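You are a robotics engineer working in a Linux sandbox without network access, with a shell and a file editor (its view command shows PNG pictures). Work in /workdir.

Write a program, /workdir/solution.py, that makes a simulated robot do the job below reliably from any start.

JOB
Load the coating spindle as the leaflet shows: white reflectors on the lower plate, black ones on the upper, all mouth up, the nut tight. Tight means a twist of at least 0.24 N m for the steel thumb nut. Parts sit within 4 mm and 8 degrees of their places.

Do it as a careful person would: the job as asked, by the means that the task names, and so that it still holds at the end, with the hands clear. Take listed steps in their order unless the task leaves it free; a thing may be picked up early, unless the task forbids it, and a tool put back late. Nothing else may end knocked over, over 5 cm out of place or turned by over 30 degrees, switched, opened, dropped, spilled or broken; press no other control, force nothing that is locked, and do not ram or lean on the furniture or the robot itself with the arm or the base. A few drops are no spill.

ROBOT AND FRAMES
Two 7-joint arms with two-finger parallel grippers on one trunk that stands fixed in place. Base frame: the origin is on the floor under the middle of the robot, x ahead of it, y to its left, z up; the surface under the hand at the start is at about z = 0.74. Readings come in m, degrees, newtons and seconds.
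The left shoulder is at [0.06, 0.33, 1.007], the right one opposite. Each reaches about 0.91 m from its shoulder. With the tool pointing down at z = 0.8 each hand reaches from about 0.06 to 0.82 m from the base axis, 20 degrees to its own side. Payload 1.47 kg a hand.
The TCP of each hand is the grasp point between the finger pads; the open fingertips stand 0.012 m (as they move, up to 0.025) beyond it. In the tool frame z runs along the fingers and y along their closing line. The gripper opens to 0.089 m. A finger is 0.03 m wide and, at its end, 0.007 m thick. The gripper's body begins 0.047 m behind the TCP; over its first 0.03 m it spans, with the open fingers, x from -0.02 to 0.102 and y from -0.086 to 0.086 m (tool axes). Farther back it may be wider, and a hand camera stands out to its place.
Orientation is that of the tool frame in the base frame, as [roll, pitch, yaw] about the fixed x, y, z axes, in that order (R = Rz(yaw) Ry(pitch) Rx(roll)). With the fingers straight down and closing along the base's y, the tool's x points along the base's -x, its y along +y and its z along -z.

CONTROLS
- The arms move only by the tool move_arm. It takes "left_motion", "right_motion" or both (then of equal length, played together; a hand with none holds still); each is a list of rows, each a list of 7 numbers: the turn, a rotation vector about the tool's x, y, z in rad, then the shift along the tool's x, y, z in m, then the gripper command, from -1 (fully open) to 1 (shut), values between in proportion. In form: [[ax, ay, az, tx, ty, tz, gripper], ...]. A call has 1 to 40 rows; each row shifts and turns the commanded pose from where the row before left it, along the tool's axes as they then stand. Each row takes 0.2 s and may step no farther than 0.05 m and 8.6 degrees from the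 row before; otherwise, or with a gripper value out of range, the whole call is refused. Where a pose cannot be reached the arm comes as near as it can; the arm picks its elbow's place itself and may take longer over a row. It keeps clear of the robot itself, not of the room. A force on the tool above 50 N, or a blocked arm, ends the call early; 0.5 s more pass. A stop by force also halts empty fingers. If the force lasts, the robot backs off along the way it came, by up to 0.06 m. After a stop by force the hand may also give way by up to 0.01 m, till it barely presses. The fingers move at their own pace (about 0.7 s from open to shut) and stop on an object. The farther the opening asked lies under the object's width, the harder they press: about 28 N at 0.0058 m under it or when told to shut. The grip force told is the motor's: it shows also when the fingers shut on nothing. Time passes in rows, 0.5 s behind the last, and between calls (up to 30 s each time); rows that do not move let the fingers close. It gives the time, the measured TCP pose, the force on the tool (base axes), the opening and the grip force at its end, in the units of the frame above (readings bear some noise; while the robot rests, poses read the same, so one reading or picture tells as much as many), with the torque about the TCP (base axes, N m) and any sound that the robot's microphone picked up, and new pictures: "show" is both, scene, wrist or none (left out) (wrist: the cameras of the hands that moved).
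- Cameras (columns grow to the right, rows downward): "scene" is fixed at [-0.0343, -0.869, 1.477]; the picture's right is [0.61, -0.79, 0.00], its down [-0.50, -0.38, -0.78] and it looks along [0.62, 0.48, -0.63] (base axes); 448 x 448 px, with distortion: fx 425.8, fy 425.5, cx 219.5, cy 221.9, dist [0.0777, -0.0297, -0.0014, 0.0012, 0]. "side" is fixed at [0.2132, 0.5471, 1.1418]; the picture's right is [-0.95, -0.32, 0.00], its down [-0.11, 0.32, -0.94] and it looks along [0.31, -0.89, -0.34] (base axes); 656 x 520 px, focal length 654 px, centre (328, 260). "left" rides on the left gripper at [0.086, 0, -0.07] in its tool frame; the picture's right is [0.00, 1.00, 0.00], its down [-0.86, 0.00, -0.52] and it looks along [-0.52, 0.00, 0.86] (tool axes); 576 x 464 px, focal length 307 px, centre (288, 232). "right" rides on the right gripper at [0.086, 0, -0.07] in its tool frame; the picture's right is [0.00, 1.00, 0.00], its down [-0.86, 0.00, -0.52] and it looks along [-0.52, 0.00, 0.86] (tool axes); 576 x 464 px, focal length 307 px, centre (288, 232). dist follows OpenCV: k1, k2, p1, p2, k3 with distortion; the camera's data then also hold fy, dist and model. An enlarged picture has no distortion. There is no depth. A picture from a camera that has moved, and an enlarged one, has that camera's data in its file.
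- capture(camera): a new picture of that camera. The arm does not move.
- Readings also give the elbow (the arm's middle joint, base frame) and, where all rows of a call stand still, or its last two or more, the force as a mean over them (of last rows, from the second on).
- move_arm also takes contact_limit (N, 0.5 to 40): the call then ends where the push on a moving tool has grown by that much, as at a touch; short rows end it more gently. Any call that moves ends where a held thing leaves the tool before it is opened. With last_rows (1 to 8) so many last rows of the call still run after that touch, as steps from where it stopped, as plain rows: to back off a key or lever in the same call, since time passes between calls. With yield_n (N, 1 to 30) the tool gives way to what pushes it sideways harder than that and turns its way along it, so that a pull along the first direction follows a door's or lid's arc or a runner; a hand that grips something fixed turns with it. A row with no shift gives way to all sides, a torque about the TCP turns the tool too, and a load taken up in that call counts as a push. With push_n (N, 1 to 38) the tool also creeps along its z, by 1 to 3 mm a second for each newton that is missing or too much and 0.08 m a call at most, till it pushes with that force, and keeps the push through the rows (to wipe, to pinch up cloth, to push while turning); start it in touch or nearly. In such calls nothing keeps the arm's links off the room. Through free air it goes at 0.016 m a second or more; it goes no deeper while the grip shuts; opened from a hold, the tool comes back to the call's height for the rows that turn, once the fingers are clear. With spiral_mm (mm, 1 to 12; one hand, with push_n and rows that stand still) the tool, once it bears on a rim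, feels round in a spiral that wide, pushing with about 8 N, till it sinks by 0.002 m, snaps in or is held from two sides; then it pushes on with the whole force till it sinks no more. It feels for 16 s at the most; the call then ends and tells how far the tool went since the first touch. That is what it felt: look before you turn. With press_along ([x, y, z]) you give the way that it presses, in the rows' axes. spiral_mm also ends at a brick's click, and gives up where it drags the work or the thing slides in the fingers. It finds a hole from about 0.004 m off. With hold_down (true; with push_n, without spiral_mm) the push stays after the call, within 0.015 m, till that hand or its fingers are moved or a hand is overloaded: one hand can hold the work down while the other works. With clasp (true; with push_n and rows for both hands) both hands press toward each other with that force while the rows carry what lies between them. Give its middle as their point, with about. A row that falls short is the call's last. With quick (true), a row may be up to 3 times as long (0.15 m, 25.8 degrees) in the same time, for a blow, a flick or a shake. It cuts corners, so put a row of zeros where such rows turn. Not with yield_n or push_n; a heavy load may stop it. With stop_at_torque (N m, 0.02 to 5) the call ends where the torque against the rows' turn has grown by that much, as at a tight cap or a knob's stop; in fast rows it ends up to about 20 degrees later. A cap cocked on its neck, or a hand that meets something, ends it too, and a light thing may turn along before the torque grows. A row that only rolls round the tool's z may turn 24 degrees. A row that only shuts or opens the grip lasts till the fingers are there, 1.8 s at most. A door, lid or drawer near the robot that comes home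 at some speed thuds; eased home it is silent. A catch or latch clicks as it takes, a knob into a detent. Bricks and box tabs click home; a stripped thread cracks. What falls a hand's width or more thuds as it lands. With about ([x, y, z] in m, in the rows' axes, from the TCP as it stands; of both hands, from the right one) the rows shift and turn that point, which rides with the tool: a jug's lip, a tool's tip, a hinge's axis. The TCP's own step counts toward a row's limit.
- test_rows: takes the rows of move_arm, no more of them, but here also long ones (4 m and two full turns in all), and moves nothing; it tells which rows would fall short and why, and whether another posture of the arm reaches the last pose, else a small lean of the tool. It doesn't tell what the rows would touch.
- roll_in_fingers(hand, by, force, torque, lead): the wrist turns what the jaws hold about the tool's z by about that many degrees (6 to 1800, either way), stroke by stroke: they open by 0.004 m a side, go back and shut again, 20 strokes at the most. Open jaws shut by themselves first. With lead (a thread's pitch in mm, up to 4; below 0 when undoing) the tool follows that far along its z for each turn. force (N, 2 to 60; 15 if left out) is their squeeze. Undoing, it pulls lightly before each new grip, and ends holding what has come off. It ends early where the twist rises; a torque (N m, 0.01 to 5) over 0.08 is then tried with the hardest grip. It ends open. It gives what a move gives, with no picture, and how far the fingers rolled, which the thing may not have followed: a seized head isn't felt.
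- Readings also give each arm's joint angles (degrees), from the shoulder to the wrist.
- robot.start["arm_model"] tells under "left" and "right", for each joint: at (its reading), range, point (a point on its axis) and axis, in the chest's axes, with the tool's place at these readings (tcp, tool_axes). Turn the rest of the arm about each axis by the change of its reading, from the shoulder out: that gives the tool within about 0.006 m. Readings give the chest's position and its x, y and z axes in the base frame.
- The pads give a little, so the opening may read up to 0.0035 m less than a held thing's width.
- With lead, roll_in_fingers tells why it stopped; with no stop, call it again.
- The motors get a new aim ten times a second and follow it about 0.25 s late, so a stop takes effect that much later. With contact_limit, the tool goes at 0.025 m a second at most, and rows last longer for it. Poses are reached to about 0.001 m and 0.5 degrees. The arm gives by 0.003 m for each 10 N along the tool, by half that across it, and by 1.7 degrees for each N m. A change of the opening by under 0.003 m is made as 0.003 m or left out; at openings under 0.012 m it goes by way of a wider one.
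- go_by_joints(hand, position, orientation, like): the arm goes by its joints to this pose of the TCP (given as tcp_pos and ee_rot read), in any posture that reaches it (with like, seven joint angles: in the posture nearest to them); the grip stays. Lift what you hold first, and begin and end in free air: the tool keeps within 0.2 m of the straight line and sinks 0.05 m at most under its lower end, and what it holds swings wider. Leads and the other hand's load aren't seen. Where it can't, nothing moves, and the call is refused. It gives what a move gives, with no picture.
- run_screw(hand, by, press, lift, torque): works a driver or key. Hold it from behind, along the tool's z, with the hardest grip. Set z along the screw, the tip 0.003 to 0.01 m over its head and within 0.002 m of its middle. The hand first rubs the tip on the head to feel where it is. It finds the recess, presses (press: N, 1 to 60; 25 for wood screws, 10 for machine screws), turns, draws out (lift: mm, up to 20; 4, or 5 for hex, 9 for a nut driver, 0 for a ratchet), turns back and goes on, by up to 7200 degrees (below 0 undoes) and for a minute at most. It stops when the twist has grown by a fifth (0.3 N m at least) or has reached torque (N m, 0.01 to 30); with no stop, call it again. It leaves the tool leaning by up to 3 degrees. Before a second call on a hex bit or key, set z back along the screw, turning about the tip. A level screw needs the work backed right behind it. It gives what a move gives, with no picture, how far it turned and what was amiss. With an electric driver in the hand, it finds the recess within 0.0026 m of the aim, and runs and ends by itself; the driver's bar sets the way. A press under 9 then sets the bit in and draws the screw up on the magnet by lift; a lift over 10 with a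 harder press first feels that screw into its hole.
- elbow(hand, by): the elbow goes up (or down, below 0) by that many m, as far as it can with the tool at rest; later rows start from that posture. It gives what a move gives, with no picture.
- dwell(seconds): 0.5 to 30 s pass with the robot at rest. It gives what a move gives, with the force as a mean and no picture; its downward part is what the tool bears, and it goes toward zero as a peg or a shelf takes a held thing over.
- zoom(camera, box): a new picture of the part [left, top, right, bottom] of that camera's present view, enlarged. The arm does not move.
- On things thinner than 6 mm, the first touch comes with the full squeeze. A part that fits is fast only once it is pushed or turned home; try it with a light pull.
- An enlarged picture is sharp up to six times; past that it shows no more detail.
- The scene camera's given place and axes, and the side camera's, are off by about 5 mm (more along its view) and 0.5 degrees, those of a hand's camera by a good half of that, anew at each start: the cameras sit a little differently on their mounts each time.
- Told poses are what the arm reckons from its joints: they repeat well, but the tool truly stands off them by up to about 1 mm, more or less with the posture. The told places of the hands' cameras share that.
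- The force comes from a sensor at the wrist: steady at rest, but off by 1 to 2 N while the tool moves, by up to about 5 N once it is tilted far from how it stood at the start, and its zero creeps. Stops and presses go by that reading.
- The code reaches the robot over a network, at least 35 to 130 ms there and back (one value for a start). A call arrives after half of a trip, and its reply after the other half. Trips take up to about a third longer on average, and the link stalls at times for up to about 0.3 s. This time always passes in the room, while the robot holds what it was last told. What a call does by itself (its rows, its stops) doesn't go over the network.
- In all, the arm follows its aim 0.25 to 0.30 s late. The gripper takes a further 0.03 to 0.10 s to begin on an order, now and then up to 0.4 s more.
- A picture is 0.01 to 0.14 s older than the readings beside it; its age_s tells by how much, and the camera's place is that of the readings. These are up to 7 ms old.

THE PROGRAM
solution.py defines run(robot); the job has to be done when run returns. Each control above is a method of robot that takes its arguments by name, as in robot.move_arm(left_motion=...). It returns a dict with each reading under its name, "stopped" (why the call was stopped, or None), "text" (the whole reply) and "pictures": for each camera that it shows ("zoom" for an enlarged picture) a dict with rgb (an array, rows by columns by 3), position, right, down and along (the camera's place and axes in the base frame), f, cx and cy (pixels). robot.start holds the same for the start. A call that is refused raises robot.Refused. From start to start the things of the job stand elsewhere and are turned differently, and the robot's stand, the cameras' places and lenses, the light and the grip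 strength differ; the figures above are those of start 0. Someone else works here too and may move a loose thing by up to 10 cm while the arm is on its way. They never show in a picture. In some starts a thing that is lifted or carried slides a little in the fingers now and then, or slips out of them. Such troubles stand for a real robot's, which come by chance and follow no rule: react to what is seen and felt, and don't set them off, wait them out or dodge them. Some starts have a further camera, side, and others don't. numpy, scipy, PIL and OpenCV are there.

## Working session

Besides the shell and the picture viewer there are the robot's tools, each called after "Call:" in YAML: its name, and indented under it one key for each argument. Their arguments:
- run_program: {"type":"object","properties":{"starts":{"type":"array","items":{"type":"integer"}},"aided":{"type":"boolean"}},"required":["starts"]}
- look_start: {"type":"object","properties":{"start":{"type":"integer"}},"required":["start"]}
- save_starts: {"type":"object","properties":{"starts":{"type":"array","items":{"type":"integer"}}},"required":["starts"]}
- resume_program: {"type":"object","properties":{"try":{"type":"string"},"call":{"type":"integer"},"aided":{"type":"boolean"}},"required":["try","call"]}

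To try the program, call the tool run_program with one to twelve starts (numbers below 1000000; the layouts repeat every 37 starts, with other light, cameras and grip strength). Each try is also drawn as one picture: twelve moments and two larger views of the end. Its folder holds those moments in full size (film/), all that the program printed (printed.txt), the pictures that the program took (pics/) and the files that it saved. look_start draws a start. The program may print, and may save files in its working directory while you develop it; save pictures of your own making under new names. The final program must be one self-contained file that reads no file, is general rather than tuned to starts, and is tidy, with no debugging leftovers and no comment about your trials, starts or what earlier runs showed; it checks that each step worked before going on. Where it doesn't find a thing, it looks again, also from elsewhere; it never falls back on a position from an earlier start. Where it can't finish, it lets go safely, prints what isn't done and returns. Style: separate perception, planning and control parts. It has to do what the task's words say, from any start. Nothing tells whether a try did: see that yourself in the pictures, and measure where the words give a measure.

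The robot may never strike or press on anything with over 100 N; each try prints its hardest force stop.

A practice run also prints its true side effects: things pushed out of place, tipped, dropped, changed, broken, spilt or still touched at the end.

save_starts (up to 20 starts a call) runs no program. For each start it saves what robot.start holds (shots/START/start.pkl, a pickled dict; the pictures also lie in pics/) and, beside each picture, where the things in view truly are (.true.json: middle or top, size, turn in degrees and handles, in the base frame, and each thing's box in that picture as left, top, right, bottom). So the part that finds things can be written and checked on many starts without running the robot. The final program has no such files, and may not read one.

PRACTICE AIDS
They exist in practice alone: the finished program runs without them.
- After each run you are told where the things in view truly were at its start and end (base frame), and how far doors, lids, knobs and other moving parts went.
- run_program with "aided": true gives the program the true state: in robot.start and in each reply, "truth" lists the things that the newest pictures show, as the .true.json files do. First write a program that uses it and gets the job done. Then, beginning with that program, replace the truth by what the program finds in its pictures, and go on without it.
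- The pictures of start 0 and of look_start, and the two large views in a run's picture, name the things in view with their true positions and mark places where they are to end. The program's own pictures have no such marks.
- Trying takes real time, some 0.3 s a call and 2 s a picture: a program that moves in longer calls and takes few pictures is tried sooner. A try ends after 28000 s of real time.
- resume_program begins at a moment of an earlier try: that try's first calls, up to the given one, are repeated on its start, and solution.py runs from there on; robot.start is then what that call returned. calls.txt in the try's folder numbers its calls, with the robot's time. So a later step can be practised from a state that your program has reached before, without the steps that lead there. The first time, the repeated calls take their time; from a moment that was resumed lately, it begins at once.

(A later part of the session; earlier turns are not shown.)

```bash
cd /workdir; cat src/a_geometry.py src/a2_shapes.py src/a3_parts.py
```

```text
"""Load the coating spindle in the order of its leaflet.

The file has four parts: geometry (frames and the shapes of the parts), perception, planning, and
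control (the arm's moves and the job itself). Lengths are in metres and angles in degrees, except
that the shapes are written in millimetres and joint vectors are in radians.
"""
from contextlib import suppress
from copy import copy
from dataclasses import dataclass, field, replace
from functools import lru_cache
from itertools import chain, islice, product

import cv2
import numpy as np
from scipy.optimize import least_squares
from scipy.spatial.transform import Rotation

# ======================================================================================== geometry

MM = 1e-3
UP = np.array([0.0, 0.0, 1.0])


def turn(axis, degrees):
    return Rotation.from_euler(axis, degrees, degrees=True).as_matrix()


def wrap(degrees, period=360.0):
    return (degrees + period / 2) % period - period / 2


def bearing(vector):
    return float(np.degrees(np.arctan2(vector[1], vector[0])))


def toward(degrees):
    angle = np.radians(degrees)
    return np.stack([np.cos(angle), np.sin(angle), 0 * angle], -1)


@dataclass(frozen=True)
class Frame:
    """A place p and an orientation R."""
    p: np.ndarray
    R: np.ndarray = field(default_factory=lambda: np.eye(3))

    def __matmul__(self, other):
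        return Frame(self.apply(other.p), self.R @ other.R)

    def apply(self, points):
        return np.asarray(points) @ self.R.T + self.p

    def local(self, points):
        return (np.asarray(points) - self.p) @ self.R

    def inverse(self):
        return Frame(-self.R.T @ self.p, self.R.T)

    def shifted(self, by):
        return Frame(self.p + by, self.R)

    def nudged(self, step):
        """Shifted by step[:3] and turned about its own origin by the rotation vector step[3:]."""
        return Frame(self.p + step[:3], Rotation.from_rotvec(step[3:6]).as_matrix() @ self.R)

    @property
    def lean(self):
        return float(np.degrees(np.arccos(np.clip(self.R[2, 2], -1, 1))))

    @property
    def yaw(self):
        return bearing(self.R[:, 0])


ORIGIN = Frame(np.zeros(3))


def angle_between(a, b):
    return float(np.degrees(np.arccos(np.clip((np.trace(a.R @ b.R.T) - 1) / 2, -1, 1))))


def tool_axes(heading, tilt, roll=0.0):
    """The tool with its camera toward heading, and its fingers tilted that way from straight down."""
    angles = np.stack(np.broadcast_arrays(180.0 + roll, -np.asarray(tilt), heading), -1)
    return Rotation.from_euler("xyz", angles, degrees=True).as_matrix()


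def attitude(R):
    """The heading, the tilt and the roll of the tool."""
    roll, pitch, heading = Rotation.from_matrix(R).as_euler("xyz", degrees=True)
    return heading, -pitch, wrap(roll - 180)

def circle(radius, z, centre=(0.0, 0.0)):
    """Points and tangents of a level circle."""
    angle = np.linspace(0, 2 * np.pi, int(np.clip(radius * 3, 24, 96)), endpoint=False)
    out = np.c_[np.cos(angle), np.sin(angle), 0 * angle]
    return np.array([*centre, z]) + radius * out, np.cross(UP, out)


def segment(a, b, count=8):
    """Points and tangents of a straight edge, without its ends."""
    a, b = np.array(a, float), np.array(b, float)
    return a + np.linspace(0.12, 0.88, count)[:, None] * (b - a), np.tile((b - a) / np.linalg.norm(b - a), (count, 1))


def square(side, z):
    corners = [(x * side / 2, y * side / 2, z) for x, y in ((1, 1), (-1, 1), (-1, -1), (1, -1))]
    return [segment(corners[i - 1], corners[i]) for i in range(4)]


class Shape:
    """A turned part: its half section (radius, height), the edges that show in pictures, and its smooth walls."""
    GRID = 10

    def __init__(self, section, edges, walls=()):
        self.section, self.walls = np.array(section) * MM, np.array(walls).reshape(-1, 2, 2) * MM
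        self.radius, self.height = self.section.max(0)
        self.middle = self.height / 2 * UP
        self.points = np.vstack([points for points, _ in edges]) * MM
        self.tangents = np.vstack([tangents for _, tangents in edges])
        cells = np.round(np.array(section) * self.GRID).astype(np.int32)
        solid = cv2.fillPoly(np.zeros(cells.max(0)[::-1] + 3, np.uint8), [cells], 1)
        self.solid = cv2.erode(solid, np.ones((3, 3), np.uint8)).astype(bool)

    def edges(self, eye):
        """Points and tangents of the edges and of the walls' outlines that show, all in the part's own frame."""
        edges = [(self.points, self.tangents)]
        for (r0, z0), (r1, z1) in self.walls:
            grazing = (r0 + (eye[2] - z0) * (r1 - r0) / (z1 - z0)) / (np.hypot(*eye[:2]) + 1e-9)
            for side in (-1, 1) if abs(grazing) < 0.95 else ():
                out = toward(bearing(eye) + side * np.degrees(np.arccos(grazing)))
                edges.append(segment(r0 * out + z0 * UP, r1 * out + z1 * UP, int((z1 - z0) / (2 * MM)) + 1))
        points, tangents = (np.vstack(each) for each in zip(*edges))
        shown = ~self.hides(points, eye)
        return points[shown], tangents[shown]

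    def depth(self, lean):
        """How far the part reaches below its origin when it leans that much."""
        lean = np.radians(np.asarray(lean))[..., None]
        return (self.section[:, 0] * np.abs(np.sin(lean)) - self.section[:, 1] * np.cos(lean)).max(-1)

    def hides(self, points, eye):
        """Which of the points the part hides from the eye, all in the part's own frame."""
        rays = (eye - points) / np.linalg.norm(eye - points, axis=1, keepdims=True)
        steps = np.r_[np.geomspace(0.5, 4, 8), np.arange(5.5, 160, 1.5)]
        along = (points[:, None] / MM + steps[:, None] * rays[:, None]) * self.GRID
        r = np.minimum(np.hypot(along[..., 0], along[..., 1]).round().astype(int), self.solid.shape[1] - 1)
        z = np.clip(along[..., 2].round().astype(int), -1, self.solid.shape[0] - 1)
        return self.solid[z, r].any(1)


PEGS = np.array([(40, 40, 13), (40, -40, 13), (-40, 40, 13), (-40, -40, 13)]) * MM
PEG_EDGES = [circle(r, z, peg[:2] / MM) for peg in PEGS for r, z in ((7, 22), (8.5, 20.5))]
SPINDLE_SECTION = [(0, 0), (62, 0), (62, 14), (60, 16), (5, 16), (5, 105.5), (4, 112), (4, 149.6), (3, 151), (0, 151)]
TIP = Shape(SPINDLE_SECTION, [circle(3, 151), circle(4, 149.6)])
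SHAFT = Shape(SPINDLE_SECTION, [circle(3, 151), circle(4, 149.6), *square(10.1, 105.5)])
PEG = Shape([(0, 0), (8.5, 0), (8.5, 7.5), (7, 9), (0, 9)], [circle(7, 9), circle(8.5, 7.5), circle(8.5, 0.1)])
REFLECTOR = Shape([(9, 0), (11.3, 0), (11.8, 0.8), (11.8, 6.5), (19.5, 15), (25.9, 25.2), (25.9, 32.6), (25.4, 33),
                   (23.4, 33), (22.6, 26), (9, 6.9)],
                  [circle(25.8, 32.8), circle(23.4, 33), circle(25.9, 25.2), circle(9, 6.9), circle(9, 0.7),
                   circle(11.8, 0.7)],
                  [((11.8, 0.8), (11.8, 6.5)), ((11.8, 6.5), (19.5, 15)), ((19.5, 15), (25.9, 25.2)),
                   ((25.9, 25.2), (25.9, 32.6))])
PLATE_SECTION = [(0, 0), (13, 0), (13, 10), (74, 10), (74, 13), (13, 13), (13, 27), (0, 27)]
ROUND_PLATE = Shape(PLATE_SECTION, [circle(74, 13), circle(13, 27), circle(74, 10), circle(13, 0)])
CLEARANCE = 14 * MM  # how much wider than a part the fingers open to stand clear of it


@dataclass(frozen=True, eq=False)
class Kind:
    """A kind of part; its frame has the origin in the middle of its foot and z up. In millimetres."""
    name: str
    count: int
    shape: Shape
    outline: tuple  # radius and height of the circle by which it is spotted
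    columns: tuple  # (x, y, radius, top) of upright cylinders that enclose it
    band: tuple = ()  # width, lower and upper end of the wall by which it is held
    grip: tuple = ()  # when it stands upright: lowest height of the fingertips, how far over that they cross its axis
    rests: tuple = ()  # the leans in which it comes to rest, each with the slant from which it falls into that lean

    @property
    def width(self):
        return self.band[0] * MM

    @property
    def opening(self):
        return self.width + CLEARANCE

    @property
    def pinch(self):
        return (self.band[1] + self.band[2]) / 2 * MM * UP

    @property
    def round_shape(self):
        """Its shape without what changes as it turns about its axis."""
        return ROUND_PLATE if self is PLATE else self.shape

    @property
    def reversible(self):
        return self in (SPACER, RING)


SPINDLE = Kind("spindle", 1, Shape(SPINDLE_SECTION, [circle(62, 14), circle(60, 16), circle(62, 0)]),
               outline=(61.5, 14.5), columns=((0, 0, 62, 16), (0, 0, 7.2, 108), (0, 0, 4, 151)))
PLATE = Kind("tier plate", 2, Shape(PLATE_SECTION, [circle(74, 13), circle(13, 27), *square(10.9, 27), *PEG_EDGES]),
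             outline=(74, 13), columns=((0, 0, 74, 13), (0, 0, 13, 27), *((*peg[:2] / MM, 8.5, 22) for peg in PEGS)),
             band=(26, 13, 27), grip=(14.7, 3), rests=((0, 6),))
SPACER = Kind("brass spacer", 2,
              Shape([(7.7, 1), (8.7, 0), (11.4, 0), (12, 0.6), (12, 21.4), (11.4, 22), (8.7, 22), (7.7, 21)],
                    [circle(12, 21.4), circle(8.7, 22), circle(7.7, 21), circle(12, 0.6), circle(8.7, 0)],
                    [((12, 0.6), (12, 21.4))]),
              outline=(12, 21.4), columns=((0, 0, 12, 22),),
              band=(24, 1, 21), grip=(4, 4), rests=((0, 22), (90, 20)))
WHITE = Kind("white reflector", 4, REFLECTOR, outline=(25.8, 32.8), columns=((0, 0, 26, 33),),
             band=(52, 25, 33), grip=(12, 12), rests=((0, 10), (60, 46), (180, 20)))
BLACK = replace(WHITE, name="black reflector")
SHIELD = Kind("shield disc", 1,
              Shape([(4.4, 0), (45, 0), (45, 1.6), (44.6, 2), (13, 2), (13, 13.4), (12.4, 14), (4.4, 14)],
                    [circle(45, 1.6), circle(12.7, 13.7), circle(4.4, 14), circle(4.4, 0)]),
              outline=(45, 1.6), columns=((0, 0, 45, 2), (0, 0, 13, 14)),
              band=(26, 2, 13.5), grip=(3.4, 2.5), rests=((0, 15),))
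RING = Kind("lot ring", 1,
            Shape([(4.5, 1), (5.5, 0), (16.5, 0), (17, 0.5), (17, 9.5), (16.5, 10), (5.5, 10), (4.5, 9)],
                  [circle(17, 9.5), circle(5.5, 10), circle(4.5, 9), circle(17, 0.5), circle(5.5, 0)],
                  [((17, 0.5), (17, 9.5))]),
            outline=(17, 9.5), columns=((0, 0, 17, 10),),
            band=(34, 0.5, 9.5), grip=(1.5, 2), rests=((0, 40), (90, 8)))
NUT = Kind("thumb nut", 1,
           Shape([(4.15, 0.9), (5.3, 0), (9.6, 0), (9.6, 4), (15.5, 4), (15.5, 14), (4.15, 14)],
                 [circle(15.4, 13.8), circle(4.15, 14), circle(15.4, 4.1), circle(9.6, 0.2), circle(4.4, 0.6)],
                 [((15.5, 4), (15.5, 14)), ((9.6, 0), (9.6, 4))]),
           outline=(15.4, 13.8), columns=((0, 0, 16, 14),),
           band=(31.5, 4, 14), grip=(3.5, 2.5), rests=((0, 32), (90, 12), (180, 30)))
KINDS = (SPINDLE, PLATE, SPACER, WHITE, BLACK, SHIELD, RING, NUT)

# The leaflet's steps: each part, and the height of its foot on the spindle in millimetres.
STEPS = [(PLATE, 16), (SPACER, 43), *[(WHITE, 29)] * 4, (PLATE, 65), (SPACER, 92), *[(BLACK, 78)] * 4,
         (SHIELD, 114), (RING, 128), (NUT, 138)]
THREAD_PITCH = 1.25  # in millimetres
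THREAD_START = 8.5 * MM  # how high over its seat the nut stands when it meets the thread


@dataclass(eq=False)
class Part:
    kind: Kind
    pose: Frame
    score: float = 1.0
    sightings: list = field(default_factory=list)
    sure: bool = False  # whether it is known which way up it lies

    @property
    def middle(self):
        return self.pose.apply(self.kind.shape.middle)

    def distance(self, point):
        return float(np.linalg.norm((self.middle - point)[:2]))

    def overlaps(self, other):
        return self.distance(other.middle) < self.kind.shape.radius + other.kind.shape.radius - 8 * MM

    def columns(self):
        """(x, y, radius, top) in the base frame."""
        if self.pose.lean > 5:
            points = self.pose.apply(self.kind.shape.points)
            return np.array([[*self.middle[:2], np.hypot(*(points - self.middle).T[:2]).max(), points[:, 2].max()]])
        local = np.array(self.kind.columns, float) * MM
        tops = self.pose.apply(local[:, [0, 1, 3]])
        return np.c_[tops[:, :2], local[:, 2], tops[:, 2]]

    def hides(self, points, eye):
        return self.kind.shape.hides(self.pose.local(points), self.pose.local(eye))


FULL_OPENING = 0.0887


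def fingertip(opening):
    """How far the fingertips stand beyond the TCP; they swing on links."""
    return (np.sqrt(55 ** 2 - (opening / MM / 2 - 8.9) ** 2) - 30) * MM


def hand_boxes(opening):
    """Boxes (lowest corner, highest corner) that enclose the hand, in the tool frame; fingers first."""
    half, tip = opening / MM / 2, fingertip(opening) / MM
    knuckle_y, knuckle_z = 56 + 0.7 * half, -38 - 0.66 * half
    finger = [((-15.5, half, tip - 46), (15.5, half + 7, tip)),
              ((-9, half, tip - 50), (9, half + 14, tip - 10)),
              ((-15, min(half, 13), tip - 72), (15, half + 22, tip - 39)),
              ((-9, half, knuckle_z - 22), (9, knuckle_y, knuckle_z + 12))]
    fingers = finger + [((a[0], -b[1], a[2]), (b[0], -a[1], b[2])) for a, b in finger]
    body = [((-24, -50, -62), (24, 50, -47)), ((-29, -52, -90), (29, 52, -62)), ((-38, -50, -200), (38, 50, -90))]
    fittings = [((-57, -18, -122), (-29, 18, -80)), ((71, -17, -97), (103, 17, -59)), ((38, -7, -135), (80, 7, -96))]
    return np.array(fingers + body + fittings) * MM


@dataclass
class Hand:
    """The hand at one moment, with what it holds."""
    pose: Frame
    opening: float
    held: Part = None

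    def hides(self, points, eye):
        boxes = hand_boxes(self.opening)[:8]
        start, rays = self.pose.local(eye), self.pose.local(points) - self.pose.local(eye)
        rays = np.where(np.abs(rays) < 1e-9, 1e-9, rays)[:, None]
        low, high = (boxes[:, 0] - 1.5 * MM - start) / rays, (boxes[:, 1] + 1.5 * MM - start) / rays
        enter, leave = np.minimum(low, high).max(2), np.maximum(low, high).min(2)
        hidden = ((enter < leave) & (enter < 1) & (leave > 0)).any(1)
        return hidden | self.held.hides(points, eye) if self.held else hidden


LEAFLET_WIDTH, LEAFLET_DEPTH, LEAFLET_HEIGHT, LEAFLET_SLOPE = 0.436, 0.2, 0.27, np.tan(np.radians(59))


class Scene:
    """What stands on the table. All of it counts as solid from its top down to the table."""

    def __init__(self, table):
        self.table = table
        self.unseen = SHAFT.height  # how high things may stand that aren't known yet
        self.leaflet = None
        self.spindle = None
        self.loaded = []
        self.loose = []
        self.blocked = []  # places of the table where a part couldn't be put down
        self.failed_grips = []

    def changed(self, without=(), loaded=()):
        other = copy(self)
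        other.loose = [part for part in self.loose if part not in without]
        other.loaded = [part for part in self.loaded if part not in without] + list(loaded)
        return other

    def remove(self, part):
        (self.loose if part in self.loose else self.loaded).remove(part)

    def stands_on_table(self, pose):
        return pose.lean < 5 and pose.p[2] < self.table + 4 * MM

    def strays(self):
        """The loose parts that lie tipped over, or on other things."""
        return [part for part in self.loose if not self.stands_on_table(part.pose)]

    def open_seats(self):
        """The kind of part that the leaflet asks for next, and the poses in which it may sit."""
        kind, height = STEPS[len(self.loaded)]
        if kind.shape is not REFLECTOR:
            return kind, [self.spindle.pose.shifted(height * MM * UP)]
        pegs = [part for part in self.loaded if part.kind is PLATE][-1].pose.apply(PEGS)
        return kind, [Frame(peg) for peg in pegs if all(np.linalg.norm(part.pose.p - peg) > 0.01 for part in self.loaded)]

    def seat_under(self, part):
        """The open seat on which the part sits, or on whose thread; None if there is none."""
        kind, seats = self.open_seats()
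        highest = 2.5 * MM + (THREAD_START if kind is NUT else 0)
        for seat in seats if part.kind is kind and part.pose.lean < 5 else ():
            if part.distance(seat.p) < 3 * MM and -3 * MM < part.pose.p[2] - seat.p[2] < highest:
                return seat
        return None

    def open_tier(self):
        """The seated reflectors that nothing covers yet."""
        return [part for part in self.loaded if part.kind.shape is REFLECTOR and part.kind is self.loaded[-1].kind]

    def missing(self):
        """The kinds of which fewer parts are known than the leaflet asks for."""
        return [kind for kind in KINDS[1:] if sum(part.kind is kind for part in self.loose + self.loaded) < kind.count]

    def fixtures(self):
        return [self.spindle] + self.loaded if self.spindle else []

    def parts(self):
        return self.fixtures() + self.loose

    def ground(self, points, margin, parts=None):
        """The height of what stands under each point or within the margin beside it."""
        x, y = points[..., 0].astype(np.float32), points[..., 1].astype(np.float32)
        height = np.zeros_like(x)
        if self.leaflet:
            u, v = np.moveaxis(self.leaflet.local(points)[..., :2], -1, 0)
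            over = (u > -margin) & (u < LEAFLET_DEPTH + margin) & (np.abs(v) < LEAFLET_WIDTH / 2 + margin)
            height[over] = self.table + np.minimum((u[over] + margin / 2) * LEAFLET_SLOPE, LEAFLET_HEIGHT)
        low, high = np.array([x.min(), y.min()]) - margin, np.array([x.max(), y.max()]) + margin
        for part in self.parts() if parts is None else parts:
            if part.distance(np.r_[np.clip(part.middle[:2], low, high), 0]) < 1.4 * part.kind.shape.radius:
                for cx, cy, radius, top in part.columns().astype(np.float32):
                    over = (x - cx) ** 2 + (y - cy) ** 2 < (radius + margin) ** 2
                    height[over] = np.maximum(height[over], top)
        return height

    def lift(self, points, margin):
        """By how much each set of points has to rise to clear all things by the margin (below 0: it does)."""
        return (self.ground(points, margin) + margin - points[..., 2]).max(-1)

    def lift_over_all(self, points, margin):
        """The same, also counting things that may stand anywhere unseen."""
        return np.maximum(self.lift(points, margin), self.table + self.unseen + margin - points[..., 2].min(-1))

    def is_free(self, place):
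        """Whether neither the spindle nor the leaflet stands there."""
        return self.ground(place[None], 0.0, self.fixtures()[:1])[0] == 0

    def hides(self, points, eye, parts=None, margin=0.0):
        """Which points the leaflet or the parts hide from the eye; unless told, the spindle and its load."""
        rays = points[:, None] + np.linspace(0.01, 0.8, 40)[:, None] ** 1.5 * (eye - points)[:, None]
        return (self.ground(rays, margin, parts or self.fixtures()) > rays[..., 2]).any(1)
```

```bash
cd /workdir; cat src/b_view.py src/b3_stray.py; cat x_drop.py dig.py sub.py
```

```text
# ====================================================================================== perception

@dataclass
class Camera:
    """A pinhole camera on a hand. Pixel (0, 0) is the middle of the first pixel."""
    pose: Frame
    f: float
    centre: np.ndarray
    size: np.ndarray
    hand: Hand

    def project(self, points):
        local = self.pose.local(points)
        return self.f * local[..., :2] / np.maximum(local[..., 2:], MM) + self.centre

    def scale(self, point):
        """Pixels to the metre at that point."""
        return self.f / max(self.pose.local(point)[2], 0.02)

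    def normals(self, points, tangents):
        step = self.project(points + 0.1 * MM * tangents) - self.project(points)
        return step[:, ::-1] * [1, -1] / (np.linalg.norm(step, axis=1, keepdims=True) + 1e-9)

    def shows(self, points, border=3):
        """Which points lie inside the picture and not behind the fingers."""
        pixels = self.project(points)
        inside = ((pixels > border) & (pixels < self.size - 1 - border)).all(1)
        return inside & ~self.hand.hides(points, self.pose.p)


class View(Camera):
    """A picture, with the camera that took it."""

    def __init__(self, picture, hand, mount_error):
        self.rgb = np.asarray(picture["rgb"], np.uint8)
        axes = Rotation.from_matrix(np.c_[picture["right"], picture["down"], picture["along"]]).as_matrix()
        self.told = Frame(np.array(picture["position"]), axes)
        super().__init__(self.told @ ORIGIN.nudged(mount_error), picture["f"],
                         np.array([picture["cx"], picture["cy"]]) - 0.5, np.array(self.rgb.shape[1::-1]), hand)
        self.table_colour = np.median(self.rgb[:self.size[1] * 5 // 8:4, ::4].reshape(-1, 3), axis=0)
        self.gradients = {}

    def shrunk(self, factor):
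        view = copy(self)
        view.rgb, view.gradients = cv2.resize(self.rgb, None, fx=factor, fy=factor, interpolation=cv2.INTER_AREA), {}
        view.f, view.centre, view.size = self.f * factor, (self.centre + 0.5) * factor - 0.5, np.array(view.rgb.shape[1::-1])
        return view

    def colours(self, grid, blur):
        """The picture's colours at a grid of points."""
        return cv2.remap(cv2.GaussianBlur(self.rgb.astype(np.float32), (0, 0), blur), self.project(grid).astype(np.float32),
                         None, cv2.INTER_LINEAR, borderMode=cv2.BORDER_REPLICATE)

    def edge_strength(self, pixels, normals, blur, levelled=False):
        """The change of colour across the normals: in units of the grain, or levelled to 0..1."""
        if blur not in self.gradients:
            smooth = cv2.GaussianBlur(np.sqrt(self.rgb.astype(np.float32)), (0, 0), blur)
            dx, dy = cv2.Sobel(smooth, -1, 1, 0), cv2.Sobel(smooth, -1, 0, 1)
            grain = np.percentile(np.linalg.norm(dx[::3, ::3], axis=2), 40) + 0.03 / blur
            strongest = cv2.dilate(np.sqrt((dx * dx + dy * dy).sum(2)), np.ones((5, 5)))
            self.gradients[blur] = dx / grain, dy / grain, strongest / grain
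        dx, dy, strongest = (cv2.remap(image, pixels.astype(np.float32), None, cv2.INTER_LINEAR)
                             for image in self.gradients[blur])
        strength = np.linalg.norm(dx * normals[..., :1] + dy * normals[..., 1:], axis=-1)
        return (strength / (strongest + 3)) ** 2 if levelled else strength

    def tint(self, points):
        """The colour at the points against the table's, in logarithms: brightness and yellowness."""
        pixels = self.project(points[self.shows(points)]).round().astype(int)
        if len(pixels) < len(points) / 3:
            return np.nan, np.nan
        colour = np.log((np.median(self.rgb[pixels[:, 1], pixels[:, 0]], axis=0) + 6) / (self.table_colour + 6))
        return colour.mean(), colour[0] - colour[2]


def visible_edges(view, shape, pose):
    """The shape's edge points that the view shows, in the shape's frame, and the edges' normals in the picture."""
    points, tangents = shape.edges(pose.local(view.pose.p))
    shown = view.shows(pose.apply(points))
    return points[shown], view.normals(pose.apply(points[shown]), tangents[shown] @ pose.R.T)


@dataclass
class EdgeMatch:
    """Edge points of a shape, and where one view shows them."""
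    view: View
    points: np.ndarray
    pixels: np.ndarray
    normals: np.ndarray
    weights: np.ndarray
    sought: int

    def misses(self, pose):
        """How far, in millimetres, the shape's edges at that pose lie from those in the picture."""
        off = ((self.view.project(pose.apply(self.points)) - self.pixels) * self.normals).sum(1)
        return off / self.view.scale(pose.p) / MM


def match_edges(view, shape, pose, reach):
    """For each visible edge point, the nearest clear edge of the picture within reach of it."""
    points, normals = visible_edges(view, shape, pose)
    pixels, span = view.project(pose.apply(points)), max(reach * view.scale(pose.p), 1.5)
    offsets = np.linspace(-span, span, 21)
    if not len(points):
        return EdgeMatch(view, points, pixels, normals, np.zeros(0), 0)
    strength = view.edge_strength(pixels[:, None] + offsets[:, None] * normals[:, None], normals[:, None],
                                  0.9 if span < 7 else 1.6)
    left, mid, right = strength[:, :-2], strength[:, 1:-1], strength[:, 2:]
    peaks = np.where((mid > left) & (mid >= right), mid * np.exp(-(offsets[1:-1] / span) ** 2), 0)
    rows, best = np.arange(len(points)), peaks.argmax(1)
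    left, mid, right = left[rows, best], mid[rows, best], right[rows, best]
    found = (peaks[rows, best] > 0) & (mid > 3)
    offset = offsets[best + 1] + 0.05 * span * (left - right) / np.minimum(left - 2 * mid + right, -1e-6)
    pixels = pixels + offset[:, None] * normals
    return EdgeMatch(view, points[found], pixels[found], normals[found], (mid / (mid + 8))[found], len(points))


def odd_places(views, scene):
    """Places of the table where the views show corners and curves of something unknown, each with how clearly."""
    cell = 1.25 * MM
    grid = np.stack(np.meshgrid(np.arange(0.22, 1.0, cell), np.arange(-1.0, 0.25, cell), [scene.table]), -1)[:, :, 0]
    coarse, unrest, counts = grid[2::4, 2::4], np.zeros(grid.shape[:2]), np.zeros(grid.shape[:2])
    for view in views:
        points = coarse.reshape(-1, 3)
        shown = view.shows(points)
        shown[shown] = ~scene.hides(points[shown], view.pose.p, scene.parts(), 4 * MM)
        shown = cv2.resize(shown.reshape(coarse.shape[:2]).astype(np.float32), grid.shape[1::-1]) > 0.99
        moments = edge_moments(view.colours(grid, 0.5), shown, 30)
        xx, yy, xy = (cv2.GaussianBlur(moment, (0, 0), 7) for moment in moments)
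        unrest += shown * (xx + yy - np.hypot(xx - yy, 2 * xy))
        counts += shown
    unrest /= np.maximum(counts, 1)
    peaks = (unrest > 0.1) & (unrest == cv2.dilate(unrest, np.ones((61, 61))))
    return list(zip(unrest[peaks], grid[peaks]))


def unknown_edges(view, scene, directions=8):
    """For each direction, how clearly the pixels show an edge across it that is none of a known part's; in percent."""
    pixels = np.stack(np.meshgrid(*map(np.arange, view.size)), -1)
    strength = np.array([view.edge_strength(pixels, toward(180 * i / directions)[:2], 0.9, levelled=True)
                         for i in range(directions)])
    known = np.zeros(pixels.shape[:2], np.uint8)
    for part in scene.parts():
        points, normals = visible_edges(view, part.kind.shape, part.pose)
        for pixel, along in zip(view.project(part.pose.apply(points)), normals[:, ::-1] * [1, -1]):
            along = along * 1.2 * MM * view.scale(part.pose.p)
            cv2.line(known, tuple((pixel - along).round().astype(int)), tuple((pixel + along).round().astype(int)), 1, 2)
    if scene.leaflet:
        corners = [(x, side * (LEAFLET_WIDTH / 2 + 0.01), z) for side in (-1, 1)
                   for x, z in ((-0.01, 0), (LEAFLET_DEPTH, 0), (LEAFLET_DEPTH / 2, LEAFLET_DEPTH / 2 * LEAFLET_SLOPE))]
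        cv2.fillConvexPoly(known, cv2.convexHull(view.project(scene.leaflet.apply(corners)).astype(np.int32)), 1)
    strength = 100 * (strength - np.roll(strength, directions // 2, 0)) * (known == 0)
    return np.array([cv2.dilate(image.astype(np.int16), np.ones((3, 3))) for image in strength])


@lru_cache(maxsize=None)
def edges_from(shape, slant):
    return shape.edges(shape.middle + 0.3 * turn("y", slant) @ UP)


def edge_pixels(view, shape, pose, directions):
    """Direction, row and column of each edge point that a round shape at that pose shows."""
    eye = pose.local(view.pose.p) - shape.middle
    points, tangents = edges_from(shape, 4 * round(np.degrees(np.arctan2(np.hypot(*eye[:2]), eye[2])) / 4))
    facing = Frame(pose.p, pose.R @ turn("z", bearing(eye)))
    x, y = view.normals(facing.apply(points), tangents @ facing.R.T).T
    columns, rows = view.project(facing.apply(points)).round().astype(int).T
    return (np.arctan2(y, x) / np.pi * directions).round().astype(int) % directions, rows, columns


def bearing_bonus(scene, kind, middles, under, lean):
    """Favours the middles at which a part of that lean rests on the table, and bans those where it would float."""
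    bottoms = middles[:, 2] - kind.shape.depth(lean) - kind.shape.middle[2] * np.cos(np.radians(lean))
    on_table = (np.abs(bottoms - scene.table) < 4 * MM) & any(lean == rest for rest, _ in kind.rests)
    on_things = (bottoms > scene.table - 4 * MM) & (bottoms < under + 4 * MM)
    return np.select([on_table, on_things], [0.02, 0], -np.inf)


def sweep(views, edges, scene, kind, middles):
    """Tries such a part every way up at each of the middles; gives the best place for each way up."""
    shape, centre, pad, found = kind.round_shape, middles.mean(0), 400, []
    under, lookups = scene.ground(middles, shape.radius), []
    for view, images in zip(views, edges):
        shifts = (view.project(middles) - view.project(centre)).round().astype(int)[:, ::-1]
        images = np.pad(images, ((0, 0), (pad, pad), (pad, pad)))
        windows = np.lib.stride_tricks.sliding_window_view(images, np.ptp(shifts, axis=0) + 1, (1, 2))
        lookups.append((view, windows, shifts.min(0) + pad, tuple((shifts - shifts.min(0)).T)))
    for lean in range(0, 181, 10):
        bonus = bearing_bonus(scene, kind, middles, under, lean)
        spins = np.linspace(0, 360, int(32 * np.sin(np.radians(lean))) + 1, endpoint=False)
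        for spin in spins if bonus.max() >= 0 else ():
            pose, scores = Frame(centre, turn("yz", (lean, spin))) @ Frame(-shape.middle), bonus.copy()
            for view, windows, corner, shifts in lookups:
                directions, rows, columns = edge_pixels(view, shape, pose, len(windows))
                sums = windows[directions, rows + corner[0], columns + corner[1]].sum(0, np.int16)
                scores += sums[shifts] / (100 * len(rows) * len(views))
            found.append(Part(kind, pose.shifted(middles[scores.argmax()] - centre), scores.max()))
    return found


def has_colour(view, kind, pose):
    brightness, yellowness = view.tint(pose.apply(0.8 * (kind.shape.points - kind.shape.middle) + kind.shape.middle))
    if kind in (SPACER, RING):
        return yellowness > 0.4
    return yellowness < 0.4 and (brightness < -0.35 if kind is BLACK else brightness > -0.7 or kind is not WHITE)


def fit_stray(views, kind, guess):
    """A part that may lie any way up, near the guess."""
    return fit_shape(views, kind.round_shape, guess, np.r_[[5 * MM] * 3, [0.15] * 3], kind.shape.radius / 8)


def spot_stray(views, scene, kind, places):
    """What looks most like such a part, any way up on the table or on other things near the places; or None."""
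    radius, reach, guesses = kind.shape.radius, 0.045, []
    coarse = [view.shrunk(min(18 / radius / view.scale(places[0]), 1)) for view in views]
    edges = [unknown_edges(view, scene) for view in coarse]
    level, upright = np.arange(-reach, reach, radius / 9), np.arange(0, 0.032, radius / 9)
    block = np.stack(np.meshgrid(level, level, upright), -1).reshape(-1, 3)
    for place in places:
        top = np.clip(scene.ground(place[None], reach + 0.01)[0], scene.table, scene.table + SHAFT.height)
        for height in np.arange(scene.table, top + min(radius, 0.03), 0.032):
            guesses += sweep(coarse, edges, scene, kind, np.r_[place[:2], height] + block)
    found = None
    for guess in sorted(guesses, key=lambda part: -part.score)[:8]:
        fit = fit_stray(views, kind, guess.pose)
        part = Part(kind, fit.pose, (guess.score + fit.score) / 2, sure=True)
        dbg("      stray", kind.name, guess.score, part.middle * 1000, part.pose.lean, bearing(part.pose.R[:, 2]), fit.score) #DBG
        known = any(np.linalg.norm(other.middle - part.middle) < 8 * MM for other in scene.parts())
        if fit.score > 0.25 and not known and has_colour(views[0], kind, fit.pose):
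            found = found if found and found.score > part.score else part
    if found and kind.reversible and found.pose.lean > 90:
        found.pose = found.pose @ Frame(kind.shape.height * UP, turn("y", 180))
    return found


def run(robot):
    """practice harness: lets go of parts on the way"""
    job = Job(robot); arm, scene = job.arm, job.scene
    rng = np.random.default_rng(int(abs(sum(robot.start["right_joint angles"]) * 10) + robot.start["pictures"]["right"]["rgb"][::7, ::7].sum()))
    P = {PLATE: .25, SPACER: .4, WHITE: .3, BLACK: .3, SHIELD: .6, RING: .6, NUT: .6}
    todo = {i for i, (k, _) in enumerate(STEPS) if rng.random() < P[k]}
    line_up = job.line_up
    def dropping(move):
        n = len(scene.loaded)
        if n not in todo: return line_up(move)
        todo.remove(n)
        kind, seat = move.part.kind, move.seat
        mark, target = (PEG, seat) if kind.shape is REFLECTOR else (TIP, scene.spindle.pose)
        entry = holding_pose(kind, arm.in_hand, seat, move.place).shifted((target.p[2] + mark.height - seat.p[2]) * UP)
        stand = arm.planner.sighting_pose(scene, arm.camera, entry, mark, target) or entry.shifted(0.02 * UP)
        route = arm.planner.route(scene, arm.hand(), stand, -arm.kinematics.sense * np.degrees(arm.joints[6]))
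        mode = rng.choice(["route", "stand", "mid"], p=[.55, .3, .15])
        if mode == "route": arm.travel(scene, route.pose(int(len(route.p) * rng.uniform(0.35, 1))))
        else:
            arm.travel(scene, stand)
            if mode == "mid": arm.move(stand.shifted((entry.p - stand.p) * [1, 1, 0] * rng.uniform(.3, .9)))
        at = arm.hand().held.pose.p - scene.spindle.pose.p
        dbg("DROP", n, kind.name, mode, (at * 1000).round())
        w = arm.width
        arm.order_opening(w + 8 * MM); arm.order_opening(w - 7 * MM); arm.call("dwell", seconds=1.0); arm.look()
        raise Trouble("test drop")
    job.line_up = dropping
    job.run()
import sys,re,glob
for run in sorted(glob.glob('runs/'+sys.argv[1]+'*')):
    print('==',run[5:], open(run+'/printed.txt').read().strip().split('\n')[-1][:50]); line=''; seen=0
    for l in open(run+'/log.txt'):
        t=l.split(None,2)
        if len(t)<3: continue
        b=t[2].strip()
        if b.startswith('DROP'):
            if line: print(line[:420])
            line=f"{float(t[0]):.0f}{t[1]} "+re.sub(r'\s+',' ',b[5:]).replace('.','')+' =>'
        elif b.startswith('TROUBLE') and 'test drop' not in b: line+=f' !{t[1]} '+' '.join(b.split()[1:]).replace('reflector','r.').replace('the ','')[:42]
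        elif b.startswith('identify'):
            m=re.search(r"\('(\w+).*?array\(\[(.*?)\]\), (\d+), (-?\d+), np.float64\((.*?)\)",b)
            line+=' -' if not m else f" [{m[1]} {','.join(str(round(float(x))) for x in m[2].split(','))} L{m[3]} {m[5]}]"
        elif b.startswith('PICK') and 'loads False' in b and line:
            m=re.search(r'PICK (\w+).*lean (\S+) \[(.*?)\] \[(.*?)\]',b); line+=f" <{m[1]} t{float(m[3].split()[1]):.0f}>{float(m[4].split()[1]):.0f}>"
        elif b.startswith('SEARCH') and line: line+=' S'
    if line: print(line[:420])
def sub(path, old, new):
    s=open(path).read(); assert s.count(old)==1, (path, s.count(old), old); open(path,'w').write(s.replace(old,new))
def between(path, a, b, new):
    s=open(path).read(); i=s.index(a); j=s.index(b,i) if b else len(s); open(path,'w').write(s[:i]+new+s[j:])
```

```bash
cd /workdir; cat src/b2_spot.py
```

```text
@dataclass
class Fit:
    """A shape's pose as measured, and how well the picture bears out its visible edges, from 0 to 1."""
    pose: Frame
    score: float
    seen: int


def best_shift(view, shape, pose, reach, axes=np.eye(3)):
    """The pose, shifted within reach along the first two axes, at which most edges meet the picture's."""
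    points, normals = visible_edges(view, shape, pose)
    if not len(points):
        return pose, 0.0
    span = reach * view.scale(pose.p)
    steps = np.linspace(-reach, reach, 2 * int(np.clip(span, 3, 14)) + 1)
    shifts = np.stack(np.meshgrid(steps, steps), -1).reshape(-1, 2) @ axes[:, :2].T
    pixels = view.project(pose.apply(points) + shifts[:, None])
    score = view.edge_strength(pixels, normals, 0.9 if span < 16 else 1.6, levelled=True).mean(1)
    return pose.shifted(shifts[score.argmax()]), score.max()


def edge_score(view, shape, pose):
    """How well the picture shows the shape's visible edges at that pose, from 0 to 1."""
    points, normals = visible_edges(view, shape, pose)
    if not len(points):
        return 0.0
    slack = np.linspace(-0.2 * MM, 0.2 * MM, 7)[:, None, None] * view.scale(pose.p)
    pixels = view.project(pose.apply(points)) + slack * normals
    return float(view.edge_strength(pixels, normals, 0.9, levelled=True).max(0).mean())


def best_yaw(view, shape, pose, reach):
    """The same for a shape with a square's symmetry, which may be turned any way."""
    turned = [Frame(pose.p, pose.R @ turn("z", yaw)) for yaw in range(-45, 45, 3)]
    return max((best_shift(view, shape, each, reach) for each in turned), key=lambda found: found[1])


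def fit_shape(views, shape, guess, doubt, reach=1.2 * MM, axes=np.eye(3)):
    """Moves the shape from the guess onto the pictures' edges.

    doubt is how far off the guess may be: three shifts along the axes and three turns about them.
    """
    def moved(x):
        return guess.nudged(np.r_[axes @ (x * doubt)[:3], axes @ (x * doubt)[3:]])

    def misses_at(x):
        return np.concatenate([match.misses(moved(x)) for match in matches])

    x = np.zeros(6)
    for width in np.geomspace(reach, 0.5 * MM, 4 + int(reach / MM / 2)):
        matches = [match_edges(view, shape, moved(x), width) for view in views]
        weights = np.concatenate([match.weights for match in matches])
        for _ in range(3):
            misses = misses_at(x)
            slopes = np.array([misses_at(x + step) - misses for step in 1e-3 * np.eye(6)]) / 1e-3
            trust = 10 * weights / (1 + (misses / (0.5 * width / MM)) ** 2) ** 2
            x = x - np.linalg.solve(slopes * trust @ slopes.T + np.eye(6), slopes * trust @ misses + x)
    return Fit(moved(x), np.mean([edge_score(view, shape, moved(x)) for view in views]), sum(m.sought for m in matches))


def flatten(view, z, cell):
    """The picture laid flat on the level plane at height z: its grid, its colours and where it shows."""
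    eye = view.pose.p
    span = min(1.2 * (eye[2] - z) + 0.05, 0.4)
    steps = np.arange(-span, span, cell)
    grid = np.stack(np.meshgrid(eye[0] + steps, eye[1] + steps, [z]), -1)[:, :, 0]
    colours = view.colours(grid, max(0.45 * cell * view.f / (eye[2] - z), 0.5))
    coarse = grid[::4, ::4]
    shown = view.shows(coarse.reshape(-1, 3)).reshape(coarse.shape[:2]).astype(np.uint8)
    return grid, colours, cv2.resize(shown, grid.shape[1::-1], interpolation=cv2.INTER_NEAREST) > 0


def edge_moments(colours, shown, grains):
    """The products of a picture's gradients (xx, yy, xy), levelled where they pass that many times the grain."""
    smooth = cv2.GaussianBlur(np.sqrt(colours), (0, 0), 0.8)
    dx, dy = cv2.Sobel(smooth, -1, 1, 0), cv2.Sobel(smooth, -1, 0, 1)
    xx, yy, xy = (dx * dx).sum(2), (dy * dy).sum(2), (dx * dy).sum(2)
    return np.array([xx, yy, xy]) * shown / (xx + yy + grains * (np.median((xx + yy)[shown]) + 0.003))


def find_circles(view, radius, z):
    """The middles of what may be level circles of that radius and height."""
    cell = max(0.8 * MM, radius / 32)
    grid, colours, shown = flatten(view, z, cell)
    if shown.sum() < 100:
        return []
    xx, yy, xy = edge_moments(colours, shown, 6)
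    u, v = np.meshgrid(*[np.arange(-int(radius / cell) - 2, int(radius / cell) + 3)] * 2)
    rim = np.exp(-(np.hypot(u, v) - radius / cell) ** 2)
    rim, angle = rim / rim.sum(), 2 * np.arctan2(v, u)

    def gather(image, kernel):
        return cv2.filter2D(image.astype(np.float32), -1, kernel, borderType=cv2.BORDER_CONSTANT)

    score = gather(xx - yy, rim * np.cos(angle)) + gather(2 * xy, rim * np.sin(angle))
    score /= np.maximum(gather(shown, rim), 0.75)
    peaks = (score > 0.45) & (score == cv2.dilate(score, np.ones((11, 11))))
    return list(grid[peaks])


def looks_like(view, kind, pose):
    """Whether the colours at that place suit the kind."""
    def tint(radius, z):
        return view.tint(pose.apply(circle(radius, z)[0] * MM))

    if kind is SPINDLE:
        return tint(40, 16)[1] < -0.18
    if kind is PLATE:
        pegs = view.tint(pose.apply((PEGS[:, None] + circle(4, 9)[0] * MM).reshape(-1, 3)))
        return pegs[1] > 0.5 and abs(tint(30, 13)[1]) < 0.35
    if kind is SPACER:
        return tint(10.2, 22)[1] > 0.45 and tint(15, 22)[1] < 0.6 * tint(10.2, 22)[1]
    if kind is RING:
        return min(tint(8, 10)[1], tint(14.5, 10)[1]) > 0.6
    if kind is BLACK:
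        return tint(20, 33)[0] < -0.68
    if kind is WHITE:
        return tint(20, 33)[0] >= -0.68 and abs(tint(20, 33)[1]) < 0.35
    top, hole = tint(9, 14), tint(2, 14)
    return abs(top[1]) < 0.35 and top[0] > -0.9 and hole[0] < top[0] - 0.15


UPRIGHT = np.array([5 * MM, 5 * MM, 0.01 * MM, 1e-5, 1e-5, 0.1])


def fit_upright(view, kind, place):
    """A part of that kind standing near that place."""
    pose, _ = best_shift(view, kind.shape, Frame(place), 6 * MM)
    if kind is PLATE:
        pose, _ = best_yaw(view, kind.shape, pose, 1.5 * MM)
    return fit_shape([view], kind.shape, pose, UPRIGHT)


def fit_shaft(view, guess, reach):
    """The spindle's pose, from the tip of its shaft and the top of its square."""
    corners = [guess.shifted(reach / 2 * np.array([x, y, 0])) for x in (-1, 1) for y in (-1, 1)]
    pose, _ = max((best_shift(view, SHAFT, corner, reach / 2) for corner in corners), key=lambda found: found[1])
    pose, _ = best_yaw(view, SHAFT, pose, 0.6 * MM)
    return fit_shape([view], SHAFT, pose, np.array([2 * MM, 2 * MM, 1.5 * MM, 1e-5, 1e-5, 0.1]), 0.7 * MM)


def fit_mark(view, shape, guess):
    """A peg or the shaft's tip, whose place is roughly known."""
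    pose, _ = best_shift(view, shape, guess, (4 if shape is PEG else 1.5) * MM)
    return fit_shape([view], shape, pose, UPRIGHT, 0.6 * MM)


def fit_held(view, kind, guess):
    """The pose of the part in the fingers, which is roughly known."""
    view.hand = replace(view.hand, held=None)
    pose, _ = best_shift(view, kind.shape, guess, 2.5 * MM)
    doubt = np.array([2 * MM, 2 * MM, 2 * MM, 0.02, 0.05, 0.02])
    return fit_shape([view], kind.shape, pose, doubt, 1.0 * MM, view.hand.pose.R)


def find_held(view, kind, guess):
    """The rough pose of a part that may have slid far along the pads, or swung between them."""
    view.hand = replace(view.hand, held=None)
    axes, pinch = view.hand.pose.R, Frame(np.array([0, 0, kind.shape.height - 5 * MM]))
    swung = [(guess @ pinch).nudged(np.r_[0, 0, 0, np.radians(angle) * axes[:, 1]]) @ pinch.inverse()
             for angle in range(-24, 25, 4)]
    pose, _ = max((best_shift(view, kind.shape, each, 12 * MM, axes[:, ::2]) for each in swung), key=lambda found: found[1])
    return best_yaw(view, kind.shape, pose, 1.5 * MM)[0] if kind is PLATE else pose


def fit_on_thread(view, seat):
    """The nut, somewhere between the shaft's tip and its seat."""
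    along_shaft = np.c_[UP, 0.1 * view.pose.R[:, 0]]
    pose, _ = best_shift(view, NUT.shape, seat.shifted(4 * MM * UP), 6 * MM, along_shaft)
    return fit_shape([view], NUT.shape, pose, np.array([0.3 * MM, 0.3 * MM, 3 * MM, 1e-5, 1e-5, 1e-5]), 0.8 * MM)


def in_plain_view(view, scene, kind, place):
    """Whether most of the outline of such a part would show, standing there."""
    outline = place + circle(*kind.outline)[0][::3] * MM
    shown = view.shows(outline)
    return shown.mean() > 0.75 and (shown & ~scene.hides(outline, view.pose.p, scene.fixtures() + scene.strays())).mean() > 0.75


def spot_parts(view, scene, kinds=KINDS[1:]):
    """The parts that stand upright on the table in this view."""
    found = []
    for kind in kinds:
        radius, height = np.array(kind.outline) * MM
        for middle in find_circles(view, radius, scene.table + height):
            place = middle - height * UP
            if scene.is_free(place) and in_plain_view(view, scene, kind, place):
                fit = fit_upright(view, kind, place)
                if fit.score > (0.2 if kind is SPINDLE else 0.34) and looks_like(view, kind, fit.pose):
                    found.append(Part(kind, fit.pose, fit.score))
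    kept = []
    for part in sorted(found, key=lambda each: -each.score):
        if not any(part.overlaps(other) for other in kept):
            kept.append(part)
    return kept


def update_scene(scene, view):
    """Brings the parts that stand on the table up to date with a view."""
    strays = scene.strays()
    spotted = [new for new in spot_parts(view, scene) if not any(new.overlaps(stray) for stray in strays)]
    for part in scene.changed(without=strays).loose:
        again = [new for new in spotted if new.kind is part.kind and new.distance(part.pose.p) < 12 * MM]
        if again:
            spotted.remove(again[0])
            part.pose, part.score = again[0].pose, max(part.score, again[0].score)
            part.sightings.append(Sighting.of(view, part.pose.p + part.kind.outline[1] * MM * UP))
        elif in_plain_view(view, scene, part.kind, part.pose.p):
            fit = fit_upright(view, part.kind, part.pose.p)
            if fit.score < 0.28 or any(new.overlaps(part) for new in spotted):
                scene.remove(part)
                dbg('   GONE', part.kind.name, part.pose.p * 1000, fit.score) #DBG
    for new in spotted:
        if all(new.score > old.score for old in scene.loose if old.overlaps(new)):
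            new.sightings.append(Sighting.of(view, new.pose.p + new.kind.outline[1] * MM * UP))
            dbg('   NEW', new.kind.name, new.pose.p * 1000, new.score, [old.kind.name for old in scene.loose if old.overlaps(new)]) #DBG
            scene.loose = [old for old in scene.loose if not old.overlaps(new)] + [new]


def find_seated(view, kind, seat):
    """The part of that kind, if the view shows one on that seat."""
    fit = fit_upright(view, kind, seat.p)
    dbg_view(view, "seated " + kind.name, [(kind.shape, fit.pose, (0, 0, 255))]) #DBG
    dbg("   seated", rel(fit.pose, seat)[:3], fit.pose.yaw, fit.score, fit.seen) #DBG
    seated = fit.score > 0.33 and fit.seen > 40 and np.linalg.norm(fit.pose.p - seat.p) < 3 * MM
    return Part(kind, fit.pose) if seated else None


def find_leaflet(views, table):
    """The middle of the leaflet's white lower edge, with x pointing behind it; None if it isn't seen."""
    cell = 2 * MM
    grid = np.stack(np.meshgrid(np.arange(0.4, 1.15, cell), np.arange(-1.0, 0.6, cell), [table]), -1)[:, :, 0]
    steps, counts = np.zeros(grid.shape[:2], np.float32), np.zeros(grid.shape[:2], np.float32)
    for view in views:
        shown = view.shows(grid[::4, ::4].reshape(-1, 3), 12).reshape(grid[::4, ::4].shape[:2]).astype(np.uint8)
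        shown = cv2.resize(shown, grid.shape[1::-1], interpolation=cv2.INTER_NEAREST)
        white = cv2.remap(np.log(view.rgb.min(2) + np.float32(6)), view.project(grid).astype(np.float32), None,
                          cv2.INTER_LINEAR)
        white = np.pad(white, ((0, 0), (6, 2)), mode="edge")
        beyond, before = np.maximum(white[:, 7:-1], white[:, 8:]), np.maximum(white[:, 4:-4], white[:, :-8])
        steps += shown * (np.clip(beyond - before, 0, 0.25) / 0.25 - 0.3)
        counts += shown
    steps /= np.maximum(counts, 1)
    best, leaflet = 0.35, None
    for yaw in np.arange(-20, 20.1, 0.5):
        half = (LEAFLET_WIDTH / 2 / cell * toward(yaw + 90)[:2]).round().astype(int)
        line = cv2.line(np.zeros((241, 241), np.float32), tuple(120 - half), tuple(120 + half), 1)
        score = cv2.filter2D(steps, -1, line / line.sum(), borderType=cv2.BORDER_CONSTANT)
        if score.max() > best:
            best, leaflet = score.max(), Frame(grid.reshape(-1, 3)[score.argmax()], turn("z", yaw))
    return leaflet


@dataclass
class Sighting:
    """Where a camera, at its told pose, saw a point at a known height."""
    told: Frame
    slope: np.ndarray
    height: float
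    doubt: float

    @classmethod
    def of(cls, view, point, height=None):
        local = view.pose.local(point)
        return cls(view.told, local[:2] / local[2], height or point[2], np.hypot(0.25 / view.f, 0.08 * MM / local[2]))


def calibrate(parts):
    """How the camera sits off its told place, from parts seen from several sides; also sets their places."""
    marks = [(i, sighting) for i, part in enumerate(parts) for sighting in part.sightings]
    if not marks:
        return np.zeros(6)
    index = np.array([i for i, _ in marks])
    eyes, axes = np.array([s.told.p for _, s in marks]), np.array([s.told.R for _, s in marks])
    slopes, heights, doubts = (np.array([getattr(s, name) for _, s in marks]) for name in ("slope", "height", "doubt"))
    station = np.unique(eyes.round(3), axis=0, return_inverse=True)[1].ravel()
    places = np.array([part.pose.p[:2] for part in parts])
    mount_doubt = np.r_[[3 * MM] * 3, [np.radians(0.4)] * 3]

    def unpack(x):
        shifts, arm_errors = np.split(x[7:], [2 * len(parts)])
        return x[:6] * mount_doubt, x[6] * MM, shifts.reshape(-1, 2) * 0.02, arm_errors.reshape(-1, 3) * 0.4 * MM

    def misses(x):
        mount, rise, shifts, arm_errors = unpack(x)
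        points = np.c_[(places + shifts)[index], heights + rise]
        local = ORIGIN.nudged(mount).local(np.einsum("ni,nij->nj", points - eyes - arm_errors[station], axes))
        off = ((local[:, :2] / local[:, 2:] - slopes) / doubts[:, None]).ravel()
        return np.r_[2 * np.sign(off) * np.sqrt(np.log1p((off / 2) ** 2)), x]

    mount, _, shifts, _ = unpack(least_squares(misses, np.zeros(7 + 2 * len(parts) + 3 * (station.max() + 1))).x)
    for part, place in zip(parts, places + shifts):
        part.pose = Frame(np.r_[place, part.pose.p[2]], part.pose.R)
    return mount
```

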